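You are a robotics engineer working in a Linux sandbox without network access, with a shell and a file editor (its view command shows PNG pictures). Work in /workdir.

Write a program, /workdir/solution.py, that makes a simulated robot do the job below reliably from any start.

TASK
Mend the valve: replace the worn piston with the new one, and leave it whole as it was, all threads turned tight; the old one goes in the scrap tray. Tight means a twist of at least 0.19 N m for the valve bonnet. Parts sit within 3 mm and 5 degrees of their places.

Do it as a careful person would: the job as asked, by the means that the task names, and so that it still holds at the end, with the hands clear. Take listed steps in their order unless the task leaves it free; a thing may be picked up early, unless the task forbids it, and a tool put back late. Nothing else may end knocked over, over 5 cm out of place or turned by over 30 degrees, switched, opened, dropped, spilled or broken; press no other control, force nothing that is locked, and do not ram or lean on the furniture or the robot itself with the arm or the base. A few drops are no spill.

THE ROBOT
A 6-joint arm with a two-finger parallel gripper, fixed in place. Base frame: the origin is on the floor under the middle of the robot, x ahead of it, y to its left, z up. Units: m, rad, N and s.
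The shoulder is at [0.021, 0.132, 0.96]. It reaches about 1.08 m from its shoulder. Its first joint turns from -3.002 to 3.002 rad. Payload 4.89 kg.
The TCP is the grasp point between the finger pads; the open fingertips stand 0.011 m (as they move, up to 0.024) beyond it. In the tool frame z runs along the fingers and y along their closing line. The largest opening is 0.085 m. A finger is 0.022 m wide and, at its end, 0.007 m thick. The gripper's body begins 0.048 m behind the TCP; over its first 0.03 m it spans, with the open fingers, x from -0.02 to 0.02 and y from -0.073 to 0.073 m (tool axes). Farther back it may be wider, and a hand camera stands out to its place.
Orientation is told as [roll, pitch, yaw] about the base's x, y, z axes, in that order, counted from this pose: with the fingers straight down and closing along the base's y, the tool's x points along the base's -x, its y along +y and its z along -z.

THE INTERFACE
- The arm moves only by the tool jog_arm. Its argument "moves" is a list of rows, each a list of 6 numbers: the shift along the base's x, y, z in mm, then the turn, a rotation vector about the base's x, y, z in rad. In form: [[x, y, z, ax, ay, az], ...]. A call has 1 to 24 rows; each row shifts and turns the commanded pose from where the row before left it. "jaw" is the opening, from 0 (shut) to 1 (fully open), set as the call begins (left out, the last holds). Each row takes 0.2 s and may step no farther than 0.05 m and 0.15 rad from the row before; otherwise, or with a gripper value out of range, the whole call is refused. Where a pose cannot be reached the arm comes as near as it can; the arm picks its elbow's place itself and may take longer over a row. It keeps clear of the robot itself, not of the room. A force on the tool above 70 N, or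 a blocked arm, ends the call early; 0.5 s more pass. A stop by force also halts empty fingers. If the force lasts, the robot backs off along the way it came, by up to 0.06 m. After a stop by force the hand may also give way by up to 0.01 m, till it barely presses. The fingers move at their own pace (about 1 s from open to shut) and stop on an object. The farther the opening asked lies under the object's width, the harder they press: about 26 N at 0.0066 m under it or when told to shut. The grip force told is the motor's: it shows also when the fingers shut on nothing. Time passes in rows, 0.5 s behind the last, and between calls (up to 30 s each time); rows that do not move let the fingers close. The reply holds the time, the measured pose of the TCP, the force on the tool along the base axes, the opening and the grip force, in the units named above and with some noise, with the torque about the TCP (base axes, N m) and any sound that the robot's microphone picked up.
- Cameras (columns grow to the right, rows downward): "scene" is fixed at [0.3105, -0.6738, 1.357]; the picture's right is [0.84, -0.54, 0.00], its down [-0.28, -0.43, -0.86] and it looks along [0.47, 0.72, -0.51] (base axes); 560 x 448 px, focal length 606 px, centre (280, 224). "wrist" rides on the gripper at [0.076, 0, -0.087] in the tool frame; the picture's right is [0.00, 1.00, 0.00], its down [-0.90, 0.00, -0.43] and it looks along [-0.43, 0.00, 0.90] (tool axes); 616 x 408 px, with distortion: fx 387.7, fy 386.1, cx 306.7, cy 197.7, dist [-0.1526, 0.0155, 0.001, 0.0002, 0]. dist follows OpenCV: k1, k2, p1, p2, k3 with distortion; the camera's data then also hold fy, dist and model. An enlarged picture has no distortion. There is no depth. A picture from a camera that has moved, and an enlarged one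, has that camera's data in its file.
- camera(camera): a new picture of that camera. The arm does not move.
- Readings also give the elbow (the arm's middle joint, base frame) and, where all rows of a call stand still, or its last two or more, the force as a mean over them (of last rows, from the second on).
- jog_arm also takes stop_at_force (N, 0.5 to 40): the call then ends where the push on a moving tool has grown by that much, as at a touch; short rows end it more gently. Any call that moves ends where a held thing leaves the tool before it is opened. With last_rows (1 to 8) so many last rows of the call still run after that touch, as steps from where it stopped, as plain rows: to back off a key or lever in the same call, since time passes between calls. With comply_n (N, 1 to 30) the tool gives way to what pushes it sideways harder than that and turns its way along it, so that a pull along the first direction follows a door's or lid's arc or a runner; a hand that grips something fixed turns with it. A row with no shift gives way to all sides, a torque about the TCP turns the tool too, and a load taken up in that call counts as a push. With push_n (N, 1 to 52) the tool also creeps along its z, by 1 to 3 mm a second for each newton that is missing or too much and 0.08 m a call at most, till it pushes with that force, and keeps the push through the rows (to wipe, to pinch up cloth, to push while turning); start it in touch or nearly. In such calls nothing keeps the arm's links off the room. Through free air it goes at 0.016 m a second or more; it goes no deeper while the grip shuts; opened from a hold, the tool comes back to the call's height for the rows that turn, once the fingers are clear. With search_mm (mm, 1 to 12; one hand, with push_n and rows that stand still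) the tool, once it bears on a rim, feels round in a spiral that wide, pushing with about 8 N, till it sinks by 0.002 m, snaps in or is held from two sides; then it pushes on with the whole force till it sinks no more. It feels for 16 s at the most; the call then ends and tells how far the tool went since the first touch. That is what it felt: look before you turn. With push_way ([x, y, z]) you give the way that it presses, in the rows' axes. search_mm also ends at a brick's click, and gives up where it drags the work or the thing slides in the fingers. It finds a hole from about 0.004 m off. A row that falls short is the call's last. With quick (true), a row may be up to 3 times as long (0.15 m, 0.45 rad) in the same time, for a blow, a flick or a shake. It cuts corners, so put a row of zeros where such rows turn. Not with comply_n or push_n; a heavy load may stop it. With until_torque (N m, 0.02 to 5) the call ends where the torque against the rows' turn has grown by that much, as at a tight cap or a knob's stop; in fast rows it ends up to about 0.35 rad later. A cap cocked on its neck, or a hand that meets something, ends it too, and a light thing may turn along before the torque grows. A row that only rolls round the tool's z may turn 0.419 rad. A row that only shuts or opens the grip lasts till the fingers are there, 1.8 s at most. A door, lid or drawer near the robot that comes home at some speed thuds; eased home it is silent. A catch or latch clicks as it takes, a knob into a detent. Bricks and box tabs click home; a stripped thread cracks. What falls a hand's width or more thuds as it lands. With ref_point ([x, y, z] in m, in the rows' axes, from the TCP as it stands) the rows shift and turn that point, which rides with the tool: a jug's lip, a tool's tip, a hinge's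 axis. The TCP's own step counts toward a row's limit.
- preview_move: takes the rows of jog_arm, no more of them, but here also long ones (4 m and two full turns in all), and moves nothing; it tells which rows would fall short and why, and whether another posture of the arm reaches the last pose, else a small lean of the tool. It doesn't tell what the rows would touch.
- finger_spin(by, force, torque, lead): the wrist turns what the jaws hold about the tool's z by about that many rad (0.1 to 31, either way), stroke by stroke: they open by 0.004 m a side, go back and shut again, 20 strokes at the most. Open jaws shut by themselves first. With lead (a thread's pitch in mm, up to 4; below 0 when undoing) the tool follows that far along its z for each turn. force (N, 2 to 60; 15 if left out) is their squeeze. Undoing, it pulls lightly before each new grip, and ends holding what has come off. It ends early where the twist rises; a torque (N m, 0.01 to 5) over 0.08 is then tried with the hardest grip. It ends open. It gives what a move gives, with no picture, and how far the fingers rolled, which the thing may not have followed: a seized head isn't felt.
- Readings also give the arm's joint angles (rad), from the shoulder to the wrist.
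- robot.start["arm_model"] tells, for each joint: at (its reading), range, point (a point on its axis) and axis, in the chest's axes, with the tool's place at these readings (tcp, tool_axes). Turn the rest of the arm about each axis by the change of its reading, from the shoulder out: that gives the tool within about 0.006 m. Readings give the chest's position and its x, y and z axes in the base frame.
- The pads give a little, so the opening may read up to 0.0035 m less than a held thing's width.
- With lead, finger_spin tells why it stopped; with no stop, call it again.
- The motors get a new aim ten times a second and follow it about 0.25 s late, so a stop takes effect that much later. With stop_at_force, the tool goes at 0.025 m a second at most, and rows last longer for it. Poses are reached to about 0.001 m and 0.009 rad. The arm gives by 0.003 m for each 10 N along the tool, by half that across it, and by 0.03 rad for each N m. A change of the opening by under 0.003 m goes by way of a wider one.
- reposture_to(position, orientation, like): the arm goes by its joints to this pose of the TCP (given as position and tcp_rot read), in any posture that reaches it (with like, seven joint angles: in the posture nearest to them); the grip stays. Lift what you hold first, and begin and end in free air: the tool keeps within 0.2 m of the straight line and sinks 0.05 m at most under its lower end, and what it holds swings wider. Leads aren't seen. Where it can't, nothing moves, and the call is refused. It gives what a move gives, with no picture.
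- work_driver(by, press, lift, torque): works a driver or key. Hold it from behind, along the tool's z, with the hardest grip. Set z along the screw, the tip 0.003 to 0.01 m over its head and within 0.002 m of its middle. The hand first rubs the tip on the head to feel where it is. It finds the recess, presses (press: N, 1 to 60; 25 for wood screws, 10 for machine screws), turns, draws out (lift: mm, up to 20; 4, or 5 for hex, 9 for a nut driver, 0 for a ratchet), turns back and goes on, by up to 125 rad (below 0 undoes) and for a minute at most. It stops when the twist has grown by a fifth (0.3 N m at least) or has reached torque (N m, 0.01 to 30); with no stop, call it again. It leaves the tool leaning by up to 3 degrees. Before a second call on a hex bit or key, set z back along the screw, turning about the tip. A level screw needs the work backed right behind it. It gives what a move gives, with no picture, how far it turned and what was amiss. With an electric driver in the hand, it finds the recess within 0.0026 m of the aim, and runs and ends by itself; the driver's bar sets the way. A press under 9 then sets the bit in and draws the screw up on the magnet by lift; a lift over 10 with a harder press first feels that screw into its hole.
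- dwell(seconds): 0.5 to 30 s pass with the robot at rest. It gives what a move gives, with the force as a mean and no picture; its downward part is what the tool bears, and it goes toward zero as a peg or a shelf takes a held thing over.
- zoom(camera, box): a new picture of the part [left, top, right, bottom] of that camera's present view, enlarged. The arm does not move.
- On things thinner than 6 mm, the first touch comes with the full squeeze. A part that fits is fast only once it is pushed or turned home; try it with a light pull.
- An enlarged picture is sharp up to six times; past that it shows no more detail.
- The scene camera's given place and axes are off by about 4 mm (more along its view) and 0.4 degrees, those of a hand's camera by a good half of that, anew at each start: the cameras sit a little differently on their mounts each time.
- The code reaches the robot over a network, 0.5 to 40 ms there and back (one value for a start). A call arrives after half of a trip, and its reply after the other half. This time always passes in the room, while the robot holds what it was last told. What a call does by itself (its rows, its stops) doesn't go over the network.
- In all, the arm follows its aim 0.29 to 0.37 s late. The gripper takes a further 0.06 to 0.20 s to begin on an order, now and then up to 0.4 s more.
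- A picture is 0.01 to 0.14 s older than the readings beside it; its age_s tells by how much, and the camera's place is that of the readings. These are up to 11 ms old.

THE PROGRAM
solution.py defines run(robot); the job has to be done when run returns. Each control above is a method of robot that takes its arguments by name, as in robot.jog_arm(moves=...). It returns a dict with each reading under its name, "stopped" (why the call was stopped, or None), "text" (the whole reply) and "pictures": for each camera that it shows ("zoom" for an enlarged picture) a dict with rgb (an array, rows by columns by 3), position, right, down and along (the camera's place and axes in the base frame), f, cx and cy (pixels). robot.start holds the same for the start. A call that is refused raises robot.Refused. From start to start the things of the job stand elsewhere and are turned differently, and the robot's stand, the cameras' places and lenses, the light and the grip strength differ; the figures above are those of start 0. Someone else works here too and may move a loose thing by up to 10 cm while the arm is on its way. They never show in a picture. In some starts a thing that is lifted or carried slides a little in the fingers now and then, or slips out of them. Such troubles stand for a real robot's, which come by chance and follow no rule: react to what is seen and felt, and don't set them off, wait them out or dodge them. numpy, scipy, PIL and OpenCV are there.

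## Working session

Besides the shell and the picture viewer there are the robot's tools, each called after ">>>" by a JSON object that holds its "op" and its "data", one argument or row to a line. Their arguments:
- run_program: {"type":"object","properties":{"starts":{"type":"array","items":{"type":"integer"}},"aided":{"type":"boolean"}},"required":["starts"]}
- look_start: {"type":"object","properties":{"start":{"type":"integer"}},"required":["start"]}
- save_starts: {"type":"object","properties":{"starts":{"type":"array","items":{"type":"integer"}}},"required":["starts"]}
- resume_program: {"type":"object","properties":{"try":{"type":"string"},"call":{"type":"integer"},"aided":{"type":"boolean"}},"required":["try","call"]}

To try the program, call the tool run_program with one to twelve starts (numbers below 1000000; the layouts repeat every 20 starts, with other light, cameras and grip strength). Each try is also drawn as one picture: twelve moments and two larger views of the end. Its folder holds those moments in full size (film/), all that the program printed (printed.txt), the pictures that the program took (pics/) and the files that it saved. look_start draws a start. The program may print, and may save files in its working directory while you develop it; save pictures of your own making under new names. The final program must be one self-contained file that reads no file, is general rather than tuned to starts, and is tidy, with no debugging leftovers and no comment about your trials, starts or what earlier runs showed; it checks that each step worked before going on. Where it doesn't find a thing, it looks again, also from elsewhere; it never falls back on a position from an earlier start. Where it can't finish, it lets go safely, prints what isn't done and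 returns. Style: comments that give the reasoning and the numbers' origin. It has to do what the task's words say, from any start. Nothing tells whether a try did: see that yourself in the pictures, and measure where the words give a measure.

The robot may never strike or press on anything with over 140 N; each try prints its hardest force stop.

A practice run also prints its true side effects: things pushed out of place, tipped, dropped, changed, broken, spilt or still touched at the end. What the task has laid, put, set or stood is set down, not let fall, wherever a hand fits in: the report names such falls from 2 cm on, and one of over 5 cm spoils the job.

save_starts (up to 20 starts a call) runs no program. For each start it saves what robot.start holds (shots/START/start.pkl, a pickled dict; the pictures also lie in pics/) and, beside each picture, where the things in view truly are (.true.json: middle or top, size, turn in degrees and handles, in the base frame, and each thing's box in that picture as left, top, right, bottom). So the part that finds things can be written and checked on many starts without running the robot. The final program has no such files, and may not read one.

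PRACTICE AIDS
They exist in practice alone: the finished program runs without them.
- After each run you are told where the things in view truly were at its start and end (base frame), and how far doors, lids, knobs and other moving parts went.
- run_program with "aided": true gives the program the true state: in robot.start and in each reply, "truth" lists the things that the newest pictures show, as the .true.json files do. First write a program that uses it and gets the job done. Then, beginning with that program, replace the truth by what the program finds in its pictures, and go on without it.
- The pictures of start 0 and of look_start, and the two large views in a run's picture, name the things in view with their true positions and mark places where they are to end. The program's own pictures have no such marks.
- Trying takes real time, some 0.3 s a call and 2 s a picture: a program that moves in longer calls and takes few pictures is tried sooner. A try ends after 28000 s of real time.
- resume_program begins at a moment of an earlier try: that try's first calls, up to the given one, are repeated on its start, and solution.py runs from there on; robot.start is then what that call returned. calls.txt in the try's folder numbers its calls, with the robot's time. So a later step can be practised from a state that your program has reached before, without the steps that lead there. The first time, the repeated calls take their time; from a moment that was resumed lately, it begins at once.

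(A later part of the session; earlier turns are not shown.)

```bash
cd /workdir && ls src && ls runs/044_start413 && sed -n 1,420p solution.py
```

```text
a_head.py
b_geom.py
c_pic.py
d_fit.py
e_bench.py
f_arm.py
g_job.py
calls.txt
film
film.png
pics
printed.txt
solution.py
"""Mend the flush valve: take it apart, swap the worn piston for the new one, rebuild it.

The order is the one on the leaflet beside the valve: piston, spring, bonnet, rose, knob, and the
reverse for taking apart.  The wrist camera is first calibrated on the valve's base plate.  Every
loose part is looked at before it is gripped, and every fitted part is felt for its height.

Units are m, rad, N and s, in the base frame, unless a name or comment says mm.  A hand pose is
(x, y, z, roll, pitch, yaw), as the robot reports it.
"""
import contextlib
import functools
import itertools
import math
from dataclasses import dataclass

import cv2
import numpy as np
from scipy import ndimage, optimize, sparse
from scipy.sparse import csgraph
from scipy.spatial import KDTree
from scipy.spatial.transform import Rotation

UP = np.array([0.0, 0.0, 1.0])


class Trouble(Exception):
    """The job cannot go on; the text says why."""


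class Mishap(Exception):
    """The part in the fingers is no longer held as it should be; the text says what it did."""


# --------------------------------------------------------------------------------------- shapes

NOMINAL_TABLE = 0.74                            # first guess; the plate fit measures the height
PLATE = np.array([0.1103, 0.2205, 0.0064])      # the valve's base plate, across and along the pipe
SCREWS = np.array([0.09, 0.2, 0.0])             # the rectangle of its four screw heads
PIPE = np.array([0.04, 0.2, 0.055])             # box round the pipe, its nuts and its brackets
BODY = ((0, 0), (30, 0), (30, 60), (26, 60), (26, 71), (0, 71))     # valve body, as Part.profile
TRAY = np.array([0.15, 0.11, 0.035])
TRAY_FLOOR = 0.004
LEAFLET = np.array([0.3, 0.42, 0.27])           # depth with its prop, width and height


@dataclass(frozen=True, eq=False)
class Part:
    """A round part of the valve.  The sizes are measured on the parts themselves."""

    name: str
    material: str
    profile: tuple          # (radius, height) in mm, from the foot outward, up, and inward
    seat: float             # height of its foot over the table when it is home
    grip: float             # TCP over the foot: the pads then clear the next wider step
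    width: float            # diameter between the pads
    feeler: float = 0.0     # opening at which the fingertips land on its top
    spot: tuple = (0.13, 0.1)   # where to lay it out: this far in front of and beside the valve
    mirror: bool = False    # polished: it shows the table wherever it reflects downward
    socket: float = 0.0     # radius of the dark hole in its foot
    coil: bool = False      # wound from wire: half see-through, and alike at both ends

    @property
    def height(self):
        return max(z for _, z in self.profile) / 1000

    @property
    def radius(self):
        return max(r for r, _ in self.profile) / 1000


PISTON = ((0, 0), (18, 0), (21, 4), (21, 34), (8, 34), (8, 62), (0, 62))
WORN = Part("worn piston", "brown", PISTON, 0.026, 0.071, 0.016)
NEW = Part("new piston", "blue", PISTON, 0.026, 0.071, 0.016)
SPRING = Part("spring", "steel", ((10, 0), (13, 0), (13, 26), (10, 26), (10, 0)),
              0.060, 0.037, 0.026, feeler=0.021, spot=(0.0, 0.17), coil=True)
BONNET = Part("bonnet", "brass",
              ((0, 0), (29.5, 0), (29.5, 16), (19, 16), (19, 34), (6, 34), (6, 50), (0, 50)),
              0.060, 0.040, 0.038, spot=(0.0, 0.27))
ROSE = Part("rose", "steel",
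            ((20, 12), (50, 0), (52, 0), (52, 4), (44, 11), (25, 15), (25, 29), (20, 29), (20, 12)),
            0.066, 0.040, 0.050, feeler=0.044, spot=(0.135, 0.1), mirror=True)
KNOB = Part("knob", "steel", ((0, 0), (23, 0), (23, 18), (22, 21.5), (19, 24), (0, 24)),
            0.096, 0.0255, 0.046, spot=(0.09, 0.25), mirror=True, socket=0.006)
STACK = (NEW, SPRING, BONNET, ROSE, KNOB)       # the mended valve, from the bottom up

THREAD_PITCH = 0.002
THREAD_LENGTH = 0.006       # the bonnet takes three turns from first touch to its seat
LENS = np.array([-0.076, 0.0, 0.087])       # wrist camera from the TCP, with the fingers down


@dataclass
class Place:
    """Where a part is: the middle of its bounding cylinder, and the way from foot to top."""

    centre: np.ndarray
    axis: np.ndarray

    @property
    def upright(self):
        return self.axis[2] > math.cos(0.3)


def standing(part, foot):
    return Place(np.asarray(foot) + part.height / 2 * UP, UP)


def axis_from(tilt, heading):
    return Rotation.from_euler("yz", [tilt, heading]).apply(UP)


def turn_to(axis):
    """A rotation matrix that takes the vertical to `axis`."""
    tilt, heading = math.acos(np.clip(axis[2], -1, 1)), math.atan2(axis[1], axis[0])
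    return Rotation.from_euler("zyz", [-heading, tilt, heading]).as_matrix()


def attitude(pose):
    return Rotation.from_euler("xyz", pose[..., 3:])


def within_reach(poses):
    """The poses, drawn in toward the robot as far as the arm needs; lengths from the arm's model.

    A low pose counts as 0.17 m over the table, as the hand has to rise that far to pass the valve.
    """
    poses = np.array(poses, float)
    up = attitude(poses).apply(UP).T
    for _ in range(3):
        x, y = poses.T[0] + 0.242 * up[0] - 0.06, poses.T[1] + 0.242 * up[1]    # the wrist
        z = np.maximum(poses.T[2], NOMINAL_TABLE + 0.17) + 0.242 * up[2] - 0.96
        out = np.sqrt(x ** 2 + y ** 2 - 0.134 ** 2)
        heading = np.arctan2(y, x) - np.arctan2(0.134, out)                     # the first joint
        lean = np.arctan2(up[0] * np.cos(heading) + up[1] * np.sin(heading), up[2])
        # Upper arm and forearm span 0.817 m; the last joint turns 3.05 rad each way.
        short = np.maximum(np.hypot(out - 0.1 * np.cos(lean), z + 0.1 * np.sin(lean)) - 0.812, 0)
        poses.T[:2] -= short * np.array([x, y]) / out
        poses.T[5] = np.clip(poses.T[5], heading - 2.97, heading + 2.97)
    return poses


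def reachable(poses):
    return np.abs(within_reach(poses) - poses).max(axis=-1) < 1e-4


@functools.cache
def surface(profile, step):
    """Points about `step` apart on a turned profile, with their normals and areas."""
    points, normals, areas = [], [], []
    for start, end in itertools.pairwise(np.array(profile) / 1000):
        length = np.linalg.norm(end - start)
        run, rise = (end - start) / length
        rings = math.ceil(length / step)
        for ring in range(rings):
            r, z = start + (end - start) * (ring + 0.5) / rings
            count = max(6, math.ceil(2 * math.pi * r / step))
            angles = (np.arange(count) + ring / 2) * 2 * math.pi / count
            outward = np.c_[np.cos(angles), np.sin(angles), np.zeros(count)]
            points.append(r * outward + z * UP)
            normals.append(rise * outward - run * UP)
            areas.append(np.full(count, 2 * math.pi * r * length / rings / count))
    return np.vstack(points), np.vstack(normals), np.concatenate(areas)


@functools.cache
def rims(part, step):
    """Points on the circles that show as lines: the profile's corners, or a coil's turns."""
    circles = [(1000 * part.radius, z) for z in range(1, 26, 4)] if part.coil else part.profile
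    points = []
    for r, z in set(circles):
        angles = np.arange(0, 2 * math.pi, 1000 * step / max(r, 1e-9))[:None if r else 0]
        points.append(np.c_[r * np.cos(angles), r * np.sin(angles), np.full(len(angles), z)])
    return np.vstack(points) / 1000


def part_points(part, place, step=0.003):
    points = surface(part.profile, step)[0] - part.height / 2 * UP
    return place.centre + points @ turn_to(place.axis).T


def box_points(size, foot, yaw=0.0, step=0.004):
    """Points on the faces of a box that stands on `foot`."""
    spans = [np.linspace(-0.5, 0.5, math.ceil(side / step) + 1) for side in size]
    points = np.stack(np.meshgrid(*spans), axis=-1).reshape(-1, 3)
    points = (points[np.abs(points).max(axis=1) == 0.5] + UP / 2) * size
    return foot + Rotation.from_rotvec(yaw * UP).apply(points)


def fingertip(opening):
    """How far the fingertips stand beyond the TCP: they swing on links 57 mm long."""
    return math.sqrt(0.0571 ** 2 - (opening / 2 - 0.005) ** 2) - 0.033


@functools.cache
def hand_points(opening):
    """Points on fingers, linkage, wrist and camera, from the TCP with the fingers down."""
    half, tip = opening / 2, -fingertip(opening)
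    # Cuts through one side of the gripper: height, inner face, outer face, half width.
    cuts = np.array([
        (tip, half, half + 0.007, 0.011), (tip + 0.013, half, half + 0.008, 0.011),
        (tip + 0.025, half, half + 0.015, 0.011), (tip + 0.038, half, half + 0.016, 0.013),
        (tip + 0.046, half, half + 0.031, 0.02), (0.048, 0, half / 3 + 0.058, 0.02),
        (0.078, 0, 0.073, 0.02)])
    points = []
    for z in np.arange(tip, 0.078, 0.004):
        inner, outer, wide = (np.interp(z, cuts[:, 0], cuts[:, k]) for k in (1, 2, 3))
        for side in (1, -1):
            points.append(box_points(np.array([2 * wide, outer - inner, 0.0]),
                                     [0, side * (inner + outer) / 2, z], step=0.006))
    wrist = ((0, 70), (42, 70), (42, 190), (60, 190), (60, 300), (0, 300))
    points.append(surface(wrist, 0.008)[0])
    points.append(box_points(np.array([0.035, 0.05, 0.065]), [0.052, 0, 0.095], step=0.007))  # plug
    points.append(box_points(np.array([0.05, 0.044, 0.04]), LENS + [-0.003, 0, -0.01], step=0.007))
    return np.vstack(points)


# ------------------------------------------------------------------------------------- pictures

# Tints as (log R/G, log B/G) minus those of the table top, read off the materials.  Taking the
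# table's own tint away removes the colour cast of light and camera; the ratios remove shadows.
TINTS = {
    "table": (0.0, 0.0), "steel": (-0.05, 0.14), "plate": (-0.12, 0.22), "brass": (0.16, -0.55),
    "brown": (0.125, -0.245), "copper": (0.47, -0.37), "red": (0.95, 0.0), "blue": (-0.62, 0.58),
}
# Shade, reflections and blurred edges push a material toward these tints.
KINDRED = {"blue": ("plate", "steel"), "steel": ("plate",), "brass": ("brown",),
           "brown": ("brass", "copper")}
STRIPES = 0.02  # change of brightness per pixel that stands out from the grain, which has 0.005
DARK = 0.25     # below this share of the table's brightness the tint is mostly grain


class Picture:
    """A camera picture that knows its geometry and the material seen at each pixel."""

    def __init__(self, raw, mount=np.zeros(6), tint=None, hand=None):
        """`mount` corrects the camera's place; `hand` holds points of the hand that hide things."""
        self.raw, self.mount = raw, mount
        self.told_origin = np.asarray(raw["position"], float)
        self.told_axes = np.array([raw["right"], raw["down"], raw["along"]], float)
        rgb = np.asarray(raw["rgb"], np.float32)
        self.grey = rgb.mean(axis=2)
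        self.seen = np.ones(self.grey.shape, np.float32)
        if hand is not None:
            self.seen -= self.cover(hand, 0.004)

        smooth = cv2.GaussianBlur(rgb, (0, 0), 1.0) + 4.0      # the 4 keeps black finite
        tints = np.log(smooth[..., [0, 2]] / smooth[..., [1]])
        if tint is None:
            # Most of what lies at table height within easy reach is the bare table top.
            x, y = np.mgrid[0.6:0.9:0.005, -0.3:0.3:0.005]
            patch = np.dstack([x, y, np.full_like(x, NOMINAL_TABLE)])
            found = self.sample(tints, patch)[self.sample(self.seen, patch) > 0.99]
            tint = found[np.argmax(KDTree(found).query_ball_point(found, 0.02, return_length=True))]
        # The tint drifts by a few hundredths over the room, so it is taken anew in each picture.
        table = (np.linalg.norm(tints - tint, axis=2) < 0.05) & (self.seen > 0)
        if table.sum() < 500:
            table = self.seen > 0
        else:
            tint = np.median(tints[table], axis=0)
        self.tint = tint
        self.brightness = smooth.max(axis=2) / np.median(smooth.max(axis=2)[table])
        away = (tints - tint)[:, :, None, :] - np.array(list(TINTS.values()), np.float32)
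        self.labels = np.argmin((away ** 2).sum(axis=3), axis=2)
        self.labels[(self.brightness < DARK) | (self.seen == 0)] = -1

    def frame(self, mount=None):
        """The camera's true origin and its axes (as rows)."""
        mount = self.mount if mount is None else mount
        axes = Rotation.from_rotvec(mount[3:]).as_matrix() @ self.told_axes
        return self.told_origin + mount[:3] @ self.told_axes, axes

    def project(self, points, mount=None):
        """Pixel positions of points, with OpenCV's model of the lens."""
        origin, axes = self.frame(mount)
        local = (points - origin) @ axes.T
        depth = np.maximum(local[..., 2], 1e-3)
        x, y = local[..., 0] / depth, local[..., 1] / depth
        if self.raw.get("dist") is not None:
            k1, k2, p1, p2, k3 = self.raw["dist"]
            r2 = x * x + y * y
            gain = 1 + r2 * (k1 + r2 * (k2 + r2 * k3))
            x, y = (x * gain + 2 * p1 * x * y + p2 * (r2 + 2 * x * x),
                    y * gain + 2 * p2 * x * y + p1 * (r2 + 2 * y * y))
        focal = [self.raw["f"], self.raw.get("fy", self.raw["f"])]
        pixels = np.stack([x, y], axis=-1) * focal + [self.raw["cx"], self.raw["cy"]]
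        return np.clip(pixels, -5000, 5000).astype(np.float64)

    def sample(self, image, points, outside=0.0):
        """Values of a per-pixel image at a 2-D array of points."""
        return read(image, self.project(points), outside)

    def cover(self, points, radius):
        """The pixels covered by balls of that radius round the points."""
        origin, axes = self.frame()
        depth = (points - origin) @ axes[2]
        points, depth = points[depth > 0.02], depth[depth > 0.02]
        mask = np.zeros(self.grey.shape, np.uint8)
        for (u, v), size in zip(self.project(points), self.raw["f"] * radius / depth):
            cv2.circle(mask, (round(u), round(v)), math.ceil(size), 1, -1)
        return mask

    def under(self, height):
        """For each pixel, the point at that height which it looks at."""
        raw, (origin, axes) = self.raw, self.frame()
        fx, fy = raw["f"], raw.get("fy", raw["f"])
        lens = np.array([[fx, 0, raw["cx"]], [0, fy, raw["cy"]], [0, 0, 1]])
        pixels = np.dstack(np.indices(self.grey.shape)[::-1]).astype(np.float32)
        flat = cv2.undistortPoints(pixels.reshape(-1, 1, 2), lens, np.array(raw["dist"], float))
        rays = flat.reshape(pixels.shape) @ axes[:2] + axes[2]
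        return origin + rays * ((height - origin[2]) / np.minimum(rays[..., 2:], -0.01))

    def slope(self):
        """The gradient of the brightness, as a share of the brightness."""
        shade = cv2.GaussianBlur(np.log(self.grey + 4), (0, 0), 0.7)
        return np.dstack(np.gradient(shade)[::-1])

    def striped(self):
        """Where the brightness goes up and down within a few pixels; at an edge it goes one way."""
        either_way = cv2.GaussianBlur(np.linalg.norm(self.slope, axis=2), (0, 0), 2)
        one_way = np.linalg.norm(cv2.GaussianBlur(self.slope, (0, 0), 2), axis=2)
        return either_way - one_way > STRIPES

    def lines(self):
        """The direction along edges, as cosine and sine of twice its angle; 0 away from edges."""
        across, down = self.slope[..., 0], self.slope[..., 1]
        moments = cv2.GaussianBlur(np.dstack([down ** 2 - across ** 2, -2 * across * down,
                                              down ** 2 + across ** 2]), (0, 0), 1.5)
        return moments[..., :2] / (moments[..., 2:] + STRIPES ** 2) * self.seen[..., None]

    def shows(self, *materials):
        """1 where the pixel shows one of these materials, else 0."""
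        return np.isin(self.labels, [list(TINTS).index(m) for m in materials]).astype(np.float32)


def read(image, pixels, outside=0.0):
    """Interpolates an image at a 2-D array of pixel positions."""
    return cv2.remap(image, pixels.astype(np.float32), None, cv2.INTER_LINEAR,
                     borderMode=cv2.BORDER_CONSTANT, borderValue=outside)


# ------------------------------------------------------------------------------ finding the valve

CELL = 0.005
GRID = np.moveaxis(np.mgrid[0.3:1.3:CELL, -0.8:0.8:CELL], 0, -1)    # all that the arm can reach


def plan(height):
    """The map's cells as points at that height."""
    return np.dstack([GRID, np.full(GRID.shape[:2], height)])


def cells(points):
    """Index of the map's cell under each point."""
    index = np.rint((np.asarray(points)[..., :2] - GRID[0, 0]) / CELL).astype(int)
    return tuple(np.moveaxis(np.clip(index, 0, np.array(GRID.shape[:2]) - 1), -1, 0))


def local(points, frame):
    """Points in the axes of a thing whose (x, y, ..., yaw) is `frame`."""
    turn = Rotation.from_rotvec(frame[-1] * UP).as_matrix()[:2, :2]
    return (points[..., :2] - frame[:2]) @ turn


def beyond(points, size):
    """How far points lie outside a rectangle about the origin; negative inside."""
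    return (np.abs(points) - np.asarray(size)[:2] / 2).max(axis=-1)


def spot(maps, pattern, turn_range):
    """The (x, y, yaw) at which a pattern matches best, and how well (0 to 1).

    For points in the pattern's own axes, `pattern` gives a mask for each map: where it is to be 1.
    """
    offsets = np.moveaxis(np.mgrid[-50:51, -50:51], 0, -1) * CELL
    matches = []
    for yaw in np.radians(np.arange(-turn_range, turn_range, 3)):
        masks = pattern(local(offsets, [0, 0, yaw]))
        score = np.prod([cv2.filter2D(image, -1, mask / mask.sum(), borderType=cv2.BORDER_CONSTANT)
                         for image, mask in zip(maps, masks)], axis=0)
        matches.append((np.r_[GRID.reshape(-1, 2)[score.argmax()], yaw], score.max()))
    return max(matches, key=lambda match: match[1])


def spot_box(picture, material, size, height):
    """Finds a rectangle of that material and size with bare table round it."""
    def pattern(points):
        outside = beyond(points, size)
        return (outside < 0) & (outside > -0.025), (outside > 0) & (outside < 0.025)

    maps = [picture.sample(picture.shows(shown), plan(height)) for shown in (material, "table")]
    return spot(maps, pattern, 90)


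def spot_plate(picture):
    """The valve's rough (x, y, table height, yaw), or None."""
    (x, y, yaw), score = spot_box(picture, "plate", PLATE, NOMINAL_TABLE)
    # The valve hides up to half of the plate's rim and of the table round it.
    return np.array([x, y, NOMINAL_TABLE, yaw]) if score > 0.25 else None


def plate_outline(valve, eye):
    """Points on the plate's outline as seen from `eye`, and the outward direction at each.

    `valve` is (x, y, table height, yaw).  A side that faces the eye shows its lower edge.
    """
    turn = Rotation.from_rotvec(valve[3] * UP).as_matrix()
    points, outward = [], []
    for axis, sign in itertools.product((0, 1), (1, -1)):
        normal, along = sign * turn[:, axis], turn[:, 1 - axis]
        middle = valve[:3] + normal * PLATE[axis] / 2
        if (eye - middle) @ normal < 0:
            middle = middle + PLATE[2] * UP
        count = round(PLATE[1 - axis] / 0.004)
        offsets = np.linspace(-0.47, 0.47, count) * PLATE[1 - axis]
        points.append(middle + np.outer(offsets, along))
        outward.append(np.tile(normal, (count, 1)))
    return np.vstack(points), np.vstack(outward)


def plate_edges(picture, valve, mount, reach):
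```

```bash
cd /workdir && for d in runs/044_*; do cmp -s $d/solution.py solution.py && echo "$d same: $(tr '\n' '|' < $d/printed.txt)" || echo "$d DIFFERENT"; done; cat src/g_job.py
```

```text
runs/044_start408 same: The valve is mended.|
runs/044_start409 same: The valve is mended.|
runs/044_start410 same: the rose slipped|the rose slipped|The valve is mended.|
runs/044_start411 same: the knob slipped|the bonnet slipped|The valve is mended.|
runs/044_start412 same: The valve is mended.|
runs/044_start413 same: standing the knob up|The valve is mended.|
runs/044_start414 same: the knob slipped|standing the knob up|standing the knob up|The valve is mended.|
runs/044_start415 same: The valve is mended.|
runs/044_start416 same: The valve is mended.|
runs/044_start417 same: the knob slipped|the spring slipped|The valve is mended.|
runs/044_start418 same: the rose slipped|The valve is mended.|
runs/044_start419 same: standing the knob up|The valve is mended.|


# -------------------------------------------------------------------------------------- the job

NEAR, MIDWAY, FAR = 0.25, 0.3, 0.45     # camera to table: for a part, plate or tray, overview
BACKWARD = 2.5              # at this yaw the camera looks back toward the robot
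ROOM = 0.024                # the fingers open by this much more than the part is wide
CLEARANCE = 0.012           # a carried part passes this far over everything
TIGHT = 0.32                # N m: the 0.19 that is asked, plus four times a reading's scatter
TRIES = 5


@dataclass
class Grip:
    pose: np.ndarray
    width: float
    end: tuple | None = None    # the angles to set the part down at, unless it is gripped for use
    cost: float = 0.0
    slack: float = 0.003        # by how much the part may turn out wider or thinner


class Mechanic:
    def __init__(self, robot):
        self.robot, self.arm = robot, Arm(robot)
        self.rest = self.arm.pose   # well clear of the table and all that is on it
        self.bench = None
        self.mount, self.tint = np.zeros(6), None
        self.part = None            # the part in the fingers
        self.load = None            # its points, in the hand's axes
        self.doubtful = set()       # parts that may not be standing upright on the table
        # The camera's told place and the TCP reading disagree by about 1 mm.  The fingers go by
        # the TCP reading, so the camera is placed from that, by its lever in its own axes.
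        first = Picture(robot.start["pictures"]["wrist"], tint=np.zeros(2))
        self.lever = first.told_axes @ (first.told_origin - self.arm.pose[:3])

    # ---- moving

    def bulk(self, opening):
        """Points of the hand and of what it holds."""
        points = hand_points(round(min(opening, OPEN), 3))
        return points if self.part is None else np.vstack([points, self.load])

    def travel(self, goal, opening):
        """Takes the empty hand over everything to the goal, or as low over it as is safe."""
        arm, heights = self.arm, self.bench.heights(spread=2)
        points = np.vstack([self.bulk(arm.opening), self.bulk(opening)])
        way = np.abs(goal - arm.aim) @ [1, 1, 0, 0.1, 0.1, 0.1]
        poses = within_reach(np.linspace(arm.aim, goal, 2 + int(way / 0.01)))
        floors = [floor_at(heights, pose, points) + 0.015 for pose in poses]
        # A thing that has been moved is not on the map; 0.11 m clears the tallest loose one.
        top = max(*floors, self.bench.table + 0.11 if way > 0.01 else 0)
        if arm.aim[2] < top - 0.015:
            arm.move(at_height(arm.aim, top))
        poses[:, 2] = np.linspace(arm.aim[2], max(top, goal[2]), len(poses))
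        arm.move(*poses[4::4], poses[-1], at_height(poses[-1], max(floors[-1], goal[2])),
                 opening=opening)

    def carry(self, goal):
        """Takes the held part over the goal, as low all the way as things on the table allow."""
        arm, heights = self.arm, self.bench.heights(spread=2)
        if self.part is WORN:       # it keeps above the tray's walls, in case the tray is moved
            heights = np.maximum(heights, self.bench.table + TRAY[2])
        points = self.bulk(arm.opening)
        route = self.bench.route(arm.aim, goal, floor_map(heights, arm.aim, points))
        count = max(len(route), math.ceil(np.abs(goal - arm.aim)[3:].sum() / 0.04))
        poses = np.linspace(arm.aim, goal, count)
        for k in (0, 1):
            poses[:, k] = np.interp(np.linspace(0, 1, count), np.linspace(0, 1, len(route)),
                                    route[:, k])
        poses = within_reach(poses)
        floors = np.array([floor_at(heights, pose, points) for pose in poses])
        # The arm follows 0.3 s late and cuts corners, so each rise is a ramp that ends 15 mm early.
        apart = np.linalg.norm(poses[:, None, :2] - poses[:, :2], axis=2)
        poses[:, 2] = (floors - 2 * np.maximum(apart - 0.015, 0)).max(axis=1) + CLEARANCE
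        arm.move(poses[0], pace=0.02)
        arm.move(*poses[3::3], poses[-1], pace=0.022)

    def free_spot(self, wish, angles, opening, radius):
        """The pose nearest to `wish` for setting the part down with that much room round it."""
        heights = self.bench.heights(spread=3)
        floor = floor_map(heights, np.r_[0, 0, 0, angles], self.bulk(opening))
        clear = ndimage.distance_transform_edt(heights == self.bench.table) * CELL
        free = (floor < floor.min() + 0.001) & reach_map(angles)
        free &= (clear > radius) & (self.bench.room() > radius + 0.045)
        if not free.any():
            raise Trouble("no free place on the table")
        spot = GRID[free][np.argmin(np.linalg.norm(GRID[free] - wish, axis=1))]
        return np.r_[spot, floor.min(), angles]

    # ---- looking

    def picture(self):
        reply = self.robot.camera(camera="wrist")
        raw, pose = dict(reply["pictures"]["wrist"]), self.arm.pose
        raw["position"] = pose[:3] + self.lever @ [raw["right"], raw["down"], raw["along"]]
        points = self.bulk(self.arm.opening)
        fingers = pose[:3] + attitude(pose).apply(points[points[:, 2] < 0.045])
        picture = Picture(raw, self.mount, self.tint, fingers)
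        if self.tint is None:
            self.tint = picture.tint
        return picture

    def view_pose(self, point, distance, angles):
        """The pose that shows the point above the fingers, 18 degrees from the tool's axis."""
        turn = Rotation.from_euler("xyz", angles)
        offset = turn.apply(LENS + distance * axis_from(math.radians(162), 0))
        return within_reach(np.r_[point - offset, angles])  # from nearer in, the point still shows

    def look(self, xy, distance, angles=(0, 0, 0)):
        point = np.r_[xy[:2], self.bench.table + 0.02]
        self.travel(self.view_pose(point, distance, angles), OPEN)
        return self.picture()

    def overview_points(self, sideways):
        """Where to aim to see the table from its front edge to the leaflet."""
        return [self.bench.valve[:2] + [dx, dy]
                for k, dy in enumerate(sideways) for dx in (-0.16, 0.02)[::(-1) ** k]]

    def find_valve(self):
        """Spots the plate, then calibrates the camera on it from all sides."""
        arm = self.arm
        rough = spot_plate(Picture(self.robot.start["pictures"]["scene"]))
        guesses = [] if rough is None else [rough[:2]]
        guesses += [np.array([x, y]) for x in (0.8, 0.6) for y in (0.0, -0.35, 0.35)]
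        for guess in guesses:
            # Nothing is mapped yet, so the hand keeps above the leaflet's top.
            pose = self.view_pose(np.r_[guess, NOMINAL_TABLE], FAR, (0, 0, 0))
            arm.move(at_height(arm.aim, max(arm.aim[2], pose[2])), pose, opening=OPEN)
            pictures = [self.picture()]
            valve = spot_plate(pictures[0])
            if valve is not None:
                break
            self.tint = None
        else:
            raise Trouble("the valve is not to be seen")
        valve, _, _ = calibrate(pictures, valve, self.mount)
        self.bench = Bench(valve)
        self.bench.places = {part: self.bench.home(part) for part in (WORN, *STACK[1:])}
        # Leaning views tell heights and the camera's turn; turned ones tell its sideways offset.
        for angles in ((0.45, 0, 0), (-0.45, 0, 0), (0, 0, -1.57), (0, 0, 0), (0, 0, 1.57)):
            pictures.append(self.look(valve, MIDWAY, angles))
        valve, self.mount, matches = calibrate(pictures, valve, self.mount)
        if matches < 250:           # a good fit has about 600
            raise Trouble("the valve's plate does not match its model")
        self.bench.valve = valve
        self.bench.places = {part: self.bench.home(part) for part in self.bench.places}
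        for picture in pictures:
            picture.mount = self.mount
            self.bench.note(picture)

    def survey(self):
        """Maps the table, and finds the tray and the new piston."""
        bench = self.bench
        pictures = [self.look(point, FAR) for point in self.overview_points((0.2, -0.2))]
        for picture in pictures:
            bench.note(picture)
        bench.outline_table()
        bench.tray = max(map(self.spot_tray, pictures), key=lambda match: match[1])[0]
        self.find_tray()
        blobs = [blob for picture in pictures for blob in self.blobs(NEW, picture)]
        guess = blobs[0] if blobs else bench.valve[:2]
        bench.places[NEW] = standing(NEW, np.r_[guess, bench.table])
        self.find(NEW)

    def spot_tray(self, picture):
        return spot_box(picture, "red", TRAY, self.bench.table + TRAY[2])

    def find_tray(self):
        """Finds the tray: where it was, else on the whole table."""
        def candidates():
            yield self.bench.tray
            for point in [self.bench.tray, *self.overview_points((-0.2, -0.5, 0.2, 0.5))]:
                tray, score = self.spot_tray(self.look(point, FAR))
                if score > 0.2:
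                    yield tray

        for xy in candidates():
            tray, score = self.spot_tray(self.look(xy, MIDWAY))
            if score > 0.55:        # a tray in full view reaches 0.8
                self.bench.tray = tray
                return
        raise Trouble("the scrap tray is not to be seen")

    def blobs(self, part, picture):
        return self.bench.sighting(part, picture).blobs(self.bench.table + 0.02)

    def examine(self, part, xy):
        """Looks closely at a spot where the part may be; returns its place and how well it fits."""
        bench = self.bench
        # The views as (pitch, yaw), so chosen that neither the pipe nor the leaflet is behind it.
        if bench.at_valve(xy):
            views = [(0, 0), (-0.45, 0.8), (-0.45, 0), (-0.45, -0.8)]
        elif bench.leaflet[cells(xy + [0.05, 0])] > 0:
            views = [(0, BACKWARD), (-0.3, 1.57), (-0.3, -1.57), (0, -BACKWARD)]
        else:
            views = [(0, 0), (-0.3, 1.57), (-0.3, 0), (-0.3, -1.57)]
        sightings = [bench.sighting(part, self.look(xy, NEAR, (0, *views[0])))]
        blobs = [blob for blob in sightings[0].blobs(bench.table + 0.02)
                 if math.dist(blob, xy) < 0.035]
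        if not blobs and not bench.at_valve(xy):    # on the valve it may show only from the side
            return None, 0.0
        xy = blobs[0] if blobs else xy
        plain, quality = fit_part(sightings, xy, bench.ground(xy), any_way=False)
        # Standing parts reach 0.85 and fallen ones 0.7 at most; a coil reaches 0.7 and 0.55.
        if part not in self.doubtful and quality > (0.63 if part.coil else 0.78):
            return plain, quality
        sightings += [bench.sighting(part, self.look(xy, NEAR, (0, *view))) for view in views[1:]]
        place, quality = fit_part(sightings, xy, bench.table, any_way=True)
        if bench.in_pipe(place.centre):     # the pipe's grey brackets can pass for steel
            return None, 0.0
        if quality > 0.5 and place.upright and math.dist(place.centre, plain.centre) < 0.004:
            self.doubtful.discard(part)
            place = plain           # the more exact of the two, as its height is given
        return place, quality

    def find(self, part):
        """Finds a loose part: where it was, else on the whole table, outward from there."""
        bench = self.bench
        last_seen = bench.places[part].centre[:2]
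        points = sorted(self.overview_points((-0.5, -0.2, 0.2, 0.5)),
                        key=lambda point: math.dist(point, last_seen))

        def candidates():
            yield last_seen
            yield from self.blobs(part, self.look(last_seen, FAR))[:3]
            for yaw in (BACKWARD, -BACKWARD):       # the gap between the valve and the leaflet
                gap = self.look(bench.valve[:2] + [0.12, 0], MIDWAY, (0, 0, yaw))
                yield from self.blobs(part, gap)[:3]
            for point in points:
                yield from self.blobs(part, self.look(point, FAR))[:3]
            yield bench.valve[:2]

        # A fit under 0.5 is no part.  One polished part fits the other's shape by up to 0.7.
        place, best = None, 0.5
        for xy in candidates():
            seen, quality = self.examine(part, xy)
            if quality > best:
                place, best = seen, quality
                if best > 0.72 or not part.mirror:
                    break
        if place is None:
            if part not in self.doubtful or math.dist(last_seen, bench.valve[:2]) > 0.12:
                raise Trouble(f"the {part.name} is not to be seen")
            # Brass on brass and steel on steel hardly show.  So at the valve, examined last, a weak
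            # fit tells of a cocked part; without one, the fingers have to try the seat.
            place = bench.home(part)
            if quality > 0.25 and 0.005 < math.dist(seen.centre, place.centre) < 0.03:
                place = seen
        bench.places[part] = place
        return place

    def check_table(self):
        """Sees that the loose parts are where the map has them, as others work here too."""
        bench, pictures = self.bench, []
        for part, place in list(bench.places.items()):
            if part is WORN or part in self.doubtful or bench.at_valve(place.centre):
                continue
            if not any(bench.sighting(part, picture).confirms(place) for picture in pictures):
                pictures.append(self.look(place.centre, FAR))
                if not bench.sighting(part, pictures[-1]).confirms(place):
                    with contextlib.suppress(Trouble):      # a fallen part may be lying over it
                        self.find(part)

    # ---- gripping and letting go

    def pinch(self, part, place, grip):
        """Comes down round the part and grips it; False if the fingers do not meet its width."""
        arm, pose, opening = self.arm, grip.pose, min(grip.width + ROOM, OPEN)
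        # The fingers stop over the part and feel their way down from there.
        over = part_points(part, place)[:, 2].max() + fingertip(opening) + 0.01
        self.travel(at_height(pose, max(over, pose[2])), opening)
        arm.settle(at_height(pose, arm.aim[2]))
        if not arm.feel(pose[2], 8):
< truncated lines 286-351 >
...t, place)
            grip = next(filter(worth_trying, grips), None)
            if grip is None:
                break
            if not self.pinch(part, place, grip):
                failed.append(grip.pose)
                self.doubtful.add(part)
                continue
            if seated and part is BONNET:
                self.unscrew()
            self.lift()
            if grip.end is None:
                return
            self.stand_up(grip)
        raise Trouble(f"the {part.name} cannot be gripped")

    def seat_grips(self, part):
        """Ways to grip a part on its seat.  A bonnet that fell back rests on its thread's start."""
        rise = THREAD_LENGTH * (part is BONNET and part in self.doubtful)
        tcp = self.seat_pose(part)[:3] + rise * UP
        return [Grip(np.r_[tcp, 0, 0, yaw], part.width) for yaw in (0, 1.57, -0.8, 0.8)]

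    def upright_grips(self, part, place):
        """Ways to grip a standing part from straight above, the roomiest first."""
        tcp = place.centre + (part.grip - part.height / 2) * UP
        heights, points = self.bench.heights(spread=1, without=part), self.bulk(part.width + ROOM)
        poses = [np.r_[tcp, 0, 0, yaw] for yaw in (0, 0.5, -0.5, 1, -1, 1.57, -1.57)]
        poses.sort(key=lambda pose: max(floor_at(heights, pose, points), tcp[2] - 0.001))
        return [Grip(pose, part.width) for pose in poses if place.upright]

    def leaning_grips(self, part, place):
        """Ways to grip a part that has fallen over or is too far off, the best first."""
        heights = self.bench.heights(spread=1, without=part)
        heading = math.atan2(place.axis[1], place.axis[0])
        yaws = (heading + np.arange(12) * math.pi / 6 + math.pi) % (2 * math.pi) - math.pi
        grips = []
        for yaw in yaws[np.abs(yaws) < YAW_LIMIT]:
            for pitch in np.radians(np.arange(-40, 41, 10)):
                ways = self.grips_at(part, place, heights, pitch, yaw)
                grips += sorted(ways, key=lambda grip: grip.cost)[:1]
        return sorted(grips, key=lambda grip: grip.cost)

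    def grips_at(self, part, place, heights, pitch, yaw):
        """Grips at these angles along the part's axis.  Their cost is in radians left to turn."""
        turn = Rotation.from_euler("xyz", [0, pitch, yaw])
        axis = Rotation.from_rotvec(-yaw * UP).apply(place.axis)
        by_sides = abs(axis[1]) < 0.15      # only then does pitching the hand stand it up
        lean = math.atan2(axis[0], axis[2])
        # The hand pitches farther one way, and a coil or an upturned part may go either way round.
        lean -= math.pi * (lean > 0.7) if part.coil else 2 * math.pi * (lean > 2.6)
        body = part_points(part, place, 0.002)
        for level in np.arange(0.004, part.height, 0.004) if by_sides else [part.height / 2]:
            # The fingertips reach 7 mm past the point at that level on the part's axis.
            point = place.centre + (level - part.height / 2) * place.axis
            load = turn.inv().apply(body - point)
            between = load[(np.abs(load[:, 0]) < 0.012) & (load[:, 2] > -0.007)]
            width = 2 * np.abs(between[:, 1]).max(initial=0.0)
            if not 0.012 < width < OPEN - 0.012:
                continue
            rise = (fingertip(width) - 0.007) * UP
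            pose = np.r_[point + turn.apply(rise), 0, pitch, yaw]
            points = np.vstack([self.bulk(width), self.bulk(width + ROOM)])
            blocked = max(floor_at(heights, pose, points) + 0.001 - pose[2], 0)
            cost = 200 * blocked + 0.1 * abs(pitch) + 0.02 * abs(yaw)
            if not by_sides:    # by its ends, which only gets it out of a corner
                yield Grip(pose, width, (0, 0, 0), cost + 2.5 + 4 * abs(axis[0]), slack=0.02)
                continue
            pressed = between[np.abs(between[:, 1]) > width / 2 - 0.0005]
            if np.abs(pressed[:, [0, 2]].mean(axis=0)).max() > 0.009:
                continue        # held by the pads' edges only
            # At a pitch of -40 degrees the camera comes near the table, at 62 the wrist.
            end = np.clip(pitch - lean, math.radians(-40), math.radians(62))
            ending = Rotation.from_rotvec([0, end, 0])
            spare = ending.apply(points)[:, 2].min() - ending.apply(load - rise)[:, 2].min()
            # A long line of contact near the part's middle keeps it from swinging.
            hold = np.ptp(pressed @ turn.inv().apply(place.axis)) - abs(level - part.height / 2)
            cost += abs(lean + end - pitch) + 200 * max(0.001 - spare, 0) - 20 * hold
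            # The wrist ends leaning sideways and away from the valve: no link then nears the table.
            yield Grip(pose, width, (0, end, self.free_side() * math.pi / 2), cost)

    def rim_grips(self, place):
        """Ways to pinch the rim of the upturned rose, which is wider than the fingers open."""
        heights = self.bench.heights(spread=1, without=ROSE)
        grips, thickness = [], 0.006
        for heading in np.radians(np.arange(0, 360, 15)):
            # The fingers follow the rim's slope of 45 degrees till their tips are 11 mm in.
            rim = Rotation.from_matrix(turn_to(place.axis)) * Rotation.from_rotvec(heading * UP)
            turn = rim * Rotation.from_euler("zx", [180, -135], degrees=True)
            tip = place.centre + rim.apply([0, 0.044, 0.008 - ROSE.height / 2])
            pose = np.r_[tip + fingertip(thickness) * turn.apply(UP), turn.as_euler("xyz")]
            blocked = max(floor_at(heights, pose, self.bulk(thickness + ROOM)) - pose[2], 0)
            # Rolled over by 115 degrees, it comes down on its far edge and tips onto its foot.  The
            # wrist then leans toward the robot: leaning sideways, the hand would meet the forearm.
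            grips.append(Grip(pose, thickness, (1.22, 0, -math.pi / 2),
                              200 * blocked - turn.apply(UP)[2] + 0.1 * abs(pose[5]), slack=0.004))
        return sorted(grips, key=lambda grip: grip.cost)

    def stand_up(self, grip):
        """Turns the held part as far toward upright as its grip allows, and sets it down."""
        print(f"standing the {self.part.name} up")
        self.doubtful.add(self.part)
        wish = self.bench.valve[:2] + [-0.11, 0.25 * self.free_side()]
        radius = 1.4 * self.part.radius     # it may tip the rest of the way
        self.carry(self.free_spot(wish, grip.end, OPEN, radius))
        self.set_down()
        self.arm.jaws(OPEN)
        self.arm.retreat(0.07)      # the rose leans on the lower finger for the first 0.04 m

    def free_side(self):
        """The side of the valve, as the sign of y, that the tray is not on."""
        return 1 if self.bench.tray[1] < self.bench.valve[1] else -1

    def lay_out(self):
        """Sets the held part down in a row in front of the valve, and sees that it stands."""
        part = self.part
        wish = self.bench.valve[:2] + np.multiply(part.spot, [-1, self.free_side()])
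        self.carry(self.free_spot(wish, (0, 0, 0), part.width + ROOM, part.radius))
        self.set_down()
        self.find(part)

    def lay_in_tray(self):
        """Sets the held part down in the tray or, if that is no longer there, on the table."""
        bench = self.bench
        # The place in the tray that is nearest to the robot, as the tray may be hard to reach.
        inside = GRID[bench.in_tray(GRID, self.part.radius + 0.024)]
        spot = inside[np.argmin(np.linalg.norm(inside, axis=1))]
        poses = np.array([np.r_[spot, 0, 0, pitch, 0] for pitch in (0, -0.2, -0.4, -0.6)])
        self.carry(poses[np.argmax(reachable(poses))])      # a leaning hand reaches farther
        picture = self.picture()
        table = picture.sample(picture.shows("table"), plan(bench.table + TRAY[2]))
        if table[bench.in_tray(GRID, 0.008)].mean() < 0.05:
            self.set_down()
        else:
            self.lay_out()

    # ---- work on the valve

    def seat_pose(self, part, yaw=0.0):
        return np.r_[self.bench.valve[:3] + (part.seat + part.grip) * UP, 0, 0, yaw]

    def regrip_bonnet(self, yaw):
        self.arm.jaws(BONNET.width + 0.012)
        self.arm.spin(yaw - self.arm.aim[5])
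        if not self.arm.shut_on(BONNET.width):
            raise Mishap("has shifted")

    def unscrew(self):
        """Turns the gripped bonnet till a light pull lifts it off."""
        arm = self.arm
        needed = math.ceil(THREAD_LENGTH / THREAD_PITCH * math.pi / YAW_LIMIT)
        for stroke in range(1, needed + TRIES + 1):
            self.regrip_bonnet(-YAW_LIMIT)
            if stroke > needed:     # the thread's start may hold on unless pulled; 3 mm give 10 N
                arm.jog([[0, 0, 3, 0, 0, 0]])
            arm.spin(2 * YAW_LIMIT, on_thread=True)
            if stroke < needed:
                continue
            if not arm.feel(arm.aim[2] + 0.008, 8):
                arm.spin(-arm.aim[5])
                return
            arm.move(at_height(arm.aim, self.seat_pose(BONNET)[2] + THREAD_LENGTH))
        raise Trouble("the bonnet does not come undone")

    def screw_tight(self):
        """Screws the gripped bonnet down; True once it resists with the wanted twist."""
        arm = self.arm
        rest = arm.twist()
        arm.jog([[0, 0, -1, 0, 0, 0]])      # about 3 N, so that the thread takes
        for _ in range(10):
            if arm.aim[5] < -YAW_LIMIT + 0.5:
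                self.regrip_bonnet(YAW_LIMIT)
            if not arm.spin(-YAW_LIMIT - arm.aim[5], on_thread=True, until_torque=0.15):
                continue
            twist = 0.0
            for _ in range(8):
                if arm.aim[5] < -YAW_LIMIT + 0.1:
                    self.regrip_bonnet(0.0)
                arm.spin(-0.08)
                twist = max(twist, arm.twist() - rest)
                if twist > TIGHT:
                    return True
            if twist > 0.25:        # the fingers slide at about this twist when the grip is weak
                return True
        return False

    def take_off(self, part):
        """Gets the part onto the table, from its seat or from wherever it has fallen."""
        for _ in range(TRIES):
            try:
                self.check_table()
                self.fetch(part)
                return self.lay_out()
            except Mishap as mishap:
                self.recover(mishap)
        raise Trouble(f"the {part.name} could not be taken off")

    def scrap(self):
        """Gets the worn piston into the tray, from wherever it is, and sees it there."""
        bench = self.bench
        for _ in range(TRIES + 1):
            try:
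                self.check_table()
                self.find_tray()
                if not bench.on_seat(WORN) and bench.in_tray(self.find(WORN).centre, 0.015):
                    return
                self.fetch(WORN)
                self.lay_in_tray()
            except Mishap as mishap:
                self.recover(mishap)
        raise Trouble("the worn piston could not be put in the tray")

    def insert(self):
        """Lowers the held part onto its seat; False if it catches or one below it is missing."""
        arm, part = self.arm, self.part
        if not all(map(self.bench.on_seat, STACK[:STACK.index(part)])):
            return False
        seat = self.seat_pose(part)
        depth = seat[2] + (THREAD_LENGTH if part is BONNET else 0)
        self.carry(seat)
        arm.settle(at_height(seat, arm.aim[2]))
        # Brushing the rim may stop the hand too, so it goes on for as long as it gains depth.
        force, before = 12 if part is KNOB else 5, math.inf
        while depth + 0.0015 < arm.pose[2] < before - 0.001:
            before = arm.pose[2]
            arm.feel(depth - 0.005, force)
        if arm.pose[2] > depth + 0.004:
            arm.search(force + 3)
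        # A part that has slid in the fingers is home while the hand is still some mm too high.
        return arm.pose[2] < depth + 0.008 and (part is not KNOB or arm.resists_pull())

    def is_seated(self, part):
        """Presses on the part's top with the fingertips, and checks the height of the touch."""
        arm = self.arm
        touch = at_height(self.seat_pose(part), self.bench.table + part.seat + part.height
                          + fingertip(part.feeler))
        self.travel(touch, part.feeler)
        arm.jaws(part.feeler)
        arm.settle(at_height(touch, arm.aim[2]))
        arm.feel(touch[2] - 0.006, 5)
        error = arm.pose[2] - touch[2]
        arm.retreat(0.03)
        return abs(error) < 0.002

    def put_on(self, part):
        """Fits the part and checks it; if anything is amiss, lays it out and begins anew."""
        below = dict(zip(STACK[1:], STACK)).get(part)
        for attempt in range(TRIES):
            # The part's fall, or picking it up again, may have unseated the one below it.
            if attempt and below and not (self.bench.on_seat(below) and self.is_seated(below)):
                self.doubtful.add(below)
                self.put_on(below)
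            try:
                self.check_table()
                self.fetch(part)
                if not self.insert():
                    self.doubtful.add(part)
                    self.lay_out()
                    continue
                tight = part is not BONNET or self.screw_tight()
                self.let_go()
                if self.is_seated(part) and tight:
                    self.bench.places[part] = self.bench.home(part)
                    return
                self.doubtful.add(part)
            except Mishap as mishap:
                self.recover(mishap)
            self.take_off(part)
        raise Trouble(f"the {part.name} does not go home")

    def withdraw(self):
        """Sets down whatever is still held, and takes the hand back to where it began."""
        arm = self.arm
        with contextlib.suppress(Mishap):
            if self.part is not None:
                self.set_down()
        arm.jaws(min(arm.opening + 0.01, OPEN))
        with contextlib.suppress(Trouble):
            top = max(arm.aim[2], self.rest[2])
            arm.move(at_height(arm.aim, top), at_height(self.rest, top))


def run(robot):
    mechanic = Mechanic(robot)
    steps = [("find the valve", mechanic.find_valve), ("survey the table", mechanic.survey)]
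    steps += [(f"take off the {part.name}", functools.partial(mechanic.take_off, part))
              for part in reversed(STACK[1:])]
    steps += [("put the worn piston in the tray", mechanic.scrap)]
    steps += [(f"fit the {part.name}", functools.partial(mechanic.put_on, part)) for part in STACK]
    steps += [("check the tray", mechanic.scrap)]
    try:
        while steps:
            steps[0][1]()
            steps.pop(0)
        print("The valve is mended.")
    except (Trouble, robot.Refused) as trouble:
        print(f"Stopped: {trouble}.  Not done: {', '.join(name for name, _ in steps)}.")
    mechanic.withdraw()
```

```bash
cd /workdir && ls runs/044_start413/pics | grep png | tail -30; tail -75 runs/044_start413/calls.txt | cut -c1-220
```

```text
172_wrist.png
175_wrist.png
188_wrist.png
190_wrist.png
192_wrist.png
194_wrist.png
196_wrist.png
199_wrist.png
227_wrist.png
229_wrist.png
254_wrist.png
256_wrist.png
310_wrist.png
312_wrist.png
339_wrist.png
341_wrist.png
382_wrist.png
384_wrist.png
387_wrist.png
389_wrist.png
396_wrist.png
398_wrist.png
400_wrist.png
403_wrist.png
420_wrist.png
422_wrist.png
424_wrist.png
426_wrist.png
452_wrist.png
454_wrist.png
333 604.7 s jog_arm
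334 606.0 s jog_arm
335 607.3 s jog_arm
336 609.0 s jog_arm
337 609.1 s camera
338 614.1 s jog_arm
339 614.2 s camera
340 618.0 s jog_arm
341 618.0 s camera
342 621.9 s jog_arm
343 621.9 s camera
344 629.9 s jog_arm
345 630.9 s jog_arm
346 631.8 s jog_arm
347 633.8 s jog_arm
348 635.7 s jog_arm
349 638.6 s jog_arm
350 638.6 s camera
351 643.7 s jog_arm
352 643.8 s camera
353 647.6 s jog_arm
354 647.6 s camera
355 651.5 s jog_arm
356 651.5 s camera
357 659.6 s jog_arm
358 660.5 s jog_arm
359 663.7 s jog_arm
360 665.9 s jog_arm
361 666.8 s jog_arm
362 668.3 s jog_arm
363 673.8 s jog_arm
364 675.1 s jog_arm
365 677.9 s jog_arm
366 679.4 s jog_arm
367 680.7 s jog_arm
368 683.6 s jog_arm
369 685.1 s jog_arm
370 690.6 s jog_arm
371 692.0 s jog_arm
372 692.0 s camera
373 697.1 s jog_arm
374 697.1 s camera
375 701.0 s jog_arm
376 701.0 s camera
377 704.9 s jog_arm
378 704.9 s camera
379 714.7 s jog_arm
380 717.0 s jog_arm
381 718.0 s jog_arm
382 718.9 s jog_arm
383 720.9 s jog_arm
384 721.8 s jog_arm
385 723.1 s jog_arm
386 728.6 s jog_arm
387 731.4 s jog_arm
388 732.3 s jog_arm
389 733.2 s jog_arm
390 735.7 s jog_arm
391 737.0 s jog_arm
392 738.7 s jog_arm
393 740.4 s jog_arm
394 741.7 s jog_arm
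395 743.5 s jog_arm
396 744.8 s jog_arm
397 746.3 s jog_arm
398 747.2 s jog_arm
399 748.1 s jog_arm
400 750.1 s jog_arm
401 752.0 s jog_arm
402 754.7 s jog_arm
403 754.7 s camera
404 756.7 s jog_arm
405 756.7 s camera
406 757.8 s jog_arm
407 762.7 s jog_arm
```

```bash
cd /workdir && python - <<'E'
import glob,cv2,numpy as np,os
for s,lo,hi in ((413,339,426),(419,300,405)):
    fs=[f for f in sorted(glob.glob(f'runs/044_start{s}/pics/*_wrist.png')) if lo<=int(os.path.basename(f)[:3])<=hi]
    ims=[]
    for f in fs[-16:]:
        im=cv2.resize(cv2.imread(f),(462,306)); cv2.putText(im,os.path.basename(f)[:3],(5,25),0,0.8,(0,0,255),2); ims.append(im)
    while len(ims)%4: ims.append(np.zeros_like(ims[0]))
    cv2.imwrite(f'v/knob{s}.png',np.vstack([np.hstack(ims[i:i+4]) for i in range(0,len(ims),4)]))
    print(s,[os.path.basename(f)[:3] for f in fs])
E
sed -n 280,356p src/g_job.py; sed -n 305,337p runs/044_start413/calls.txt
```

```text
413 ['339', '341', '382', '384', '387', '389', '396', '398', '400', '403', '420', '422', '424', '426']
419 ['300', '328', '330', '356', '358', '360', '362', '371', '373', '375', '377', '399', '401', '403', '405']
            arm.jaws(opening)
        arm.retreat(0.06)
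        return False

    def lift(self):
        """Raises the held part till it is free.  The knob's catch lets go at about 8 N."""
        arm = self.arm
        clear = floor_at(self.bench.heights(spread=2), arm.aim, self.load)
        if arm.feel(max(clear, arm.aim[2]) + 0.002, 25):
            raise Mishap("is caught")

    def let_go(self):
        """Opens the fingers and enters the part where they leave it."""
        arm, part = self.arm, self.part
        self.bench.places[part] = standing(part, arm.pose[:3] - part.grip * UP)
        self.part = None
        arm.jaws(arm.opening + 0.02)

    def set_down(self):
        """Lowers the held part till it touches, and lets go."""
        lowest = floor_at(np.full(GRID.shape[:2], self.bench.table), self.arm.aim, self.load)
        if not self.arm.feel(lowest - 0.02, 3):
            raise Mishap("is gone")
        self.let_go()

    def recover(self, mishap):
        """Frees the hand, and notes that the part lies somewhere near."""
        arm, part = self.arm, self.part
        arm.hold, self.part = None, None
        arm.jaws(0.0)
        if arm.opening > 0.004:     # it is still between the fingers, and must not fall
            arm.feel(self.bench.table + 0.025, 3)
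        print(f"the {part.name} {mishap}")
        self.doubtful.add(part)
        self.bench.places[part] = standing(part, np.r_[arm.pose[:2], self.bench.table])
        arm.jaws(min(arm.opening + 0.02, OPEN))
        arm.move(at_height(arm.aim, max(arm.aim[2] + 0.03, self.bench.table + 0.15)))
        self.robot.dwell(seconds=4)     # a round part may still be rolling

    def fetch(self, part):
        """Grips a part upright, wherever it is.  One that has fallen over is stood up first."""
        bench, failed = self.bench, []

        def worth_trying(grip):
            return reachable(grip.pose) and not any(
                (np.abs(grip.pose - pose) < [0.015] * 3 + [0.3] * 3).all() for pose in failed)

        for _ in range(2 * TRIES):
            if part in self.doubtful or not bench.on_seat(part):
                self.find(part)
            if part is KNOB and bench.under_rose(part):
                self.take_off(ROSE)
                continue
            place, seated = bench.places[part], bench.on_seat(part)
            if seated:
                place, grips = bench.home(part), self.seat_grips(part)
            elif part is ROSE and place.axis[2] < 0.2:
                grips = self.rim_grips(place)
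            else:
                grips = self.upright_grips(part, place) + self.leaning_grips(part, place)
            grip = next(filter(worth_trying, grips), None)
            if grip is None:
                break
            if not self.pinch(part, place, grip):
                failed.append(grip.pose)
                self.doubtful.add(part)
                continue
            if seated and part is BONNET:
                self.unscrew()
            self.lift()
            if grip.end is None:
                return
            self.stand_up(grip)
        raise Trouble(f"the {part.name} cannot be gripped")

    def seat_grips(self, part):
        """Ways to grip a part on its seat.  A bonnet that fell back rests on its thread's start."""
305 551.5 s jog_arm
306 552.4 s jog_arm
307 554.5 s jog_arm
308 555.5 s jog_arm
309 556.9 s jog_arm
310 562.4 s jog_arm
311 564.7 s jog_arm
312 565.6 s jog_arm
313 566.5 s jog_arm
314 567.4 s jog_arm
315 569.7 s jog_arm
316 571.7 s jog_arm
317 573.0 s jog_arm
318 574.7 s jog_arm
319 576.4 s jog_arm
320 578.1 s jog_arm
321 579.9 s jog_arm
322 581.6 s jog_arm
323 583.3 s jog_arm
324 585.0 s jog_arm
325 586.7 s jog_arm
326 588.4 s jog_arm
327 590.1 s jog_arm
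328 591.8 s jog_arm
329 593.1 s jog_arm
330 594.7 s jog_arm
331 600.3 s jog_arm
332 602.6 s jog_arm
333 604.7 s jog_arm
334 606.0 s jog_arm
335 607.3 s jog_arm
336 609.0 s jog_arm
337 609.1 s camera
```

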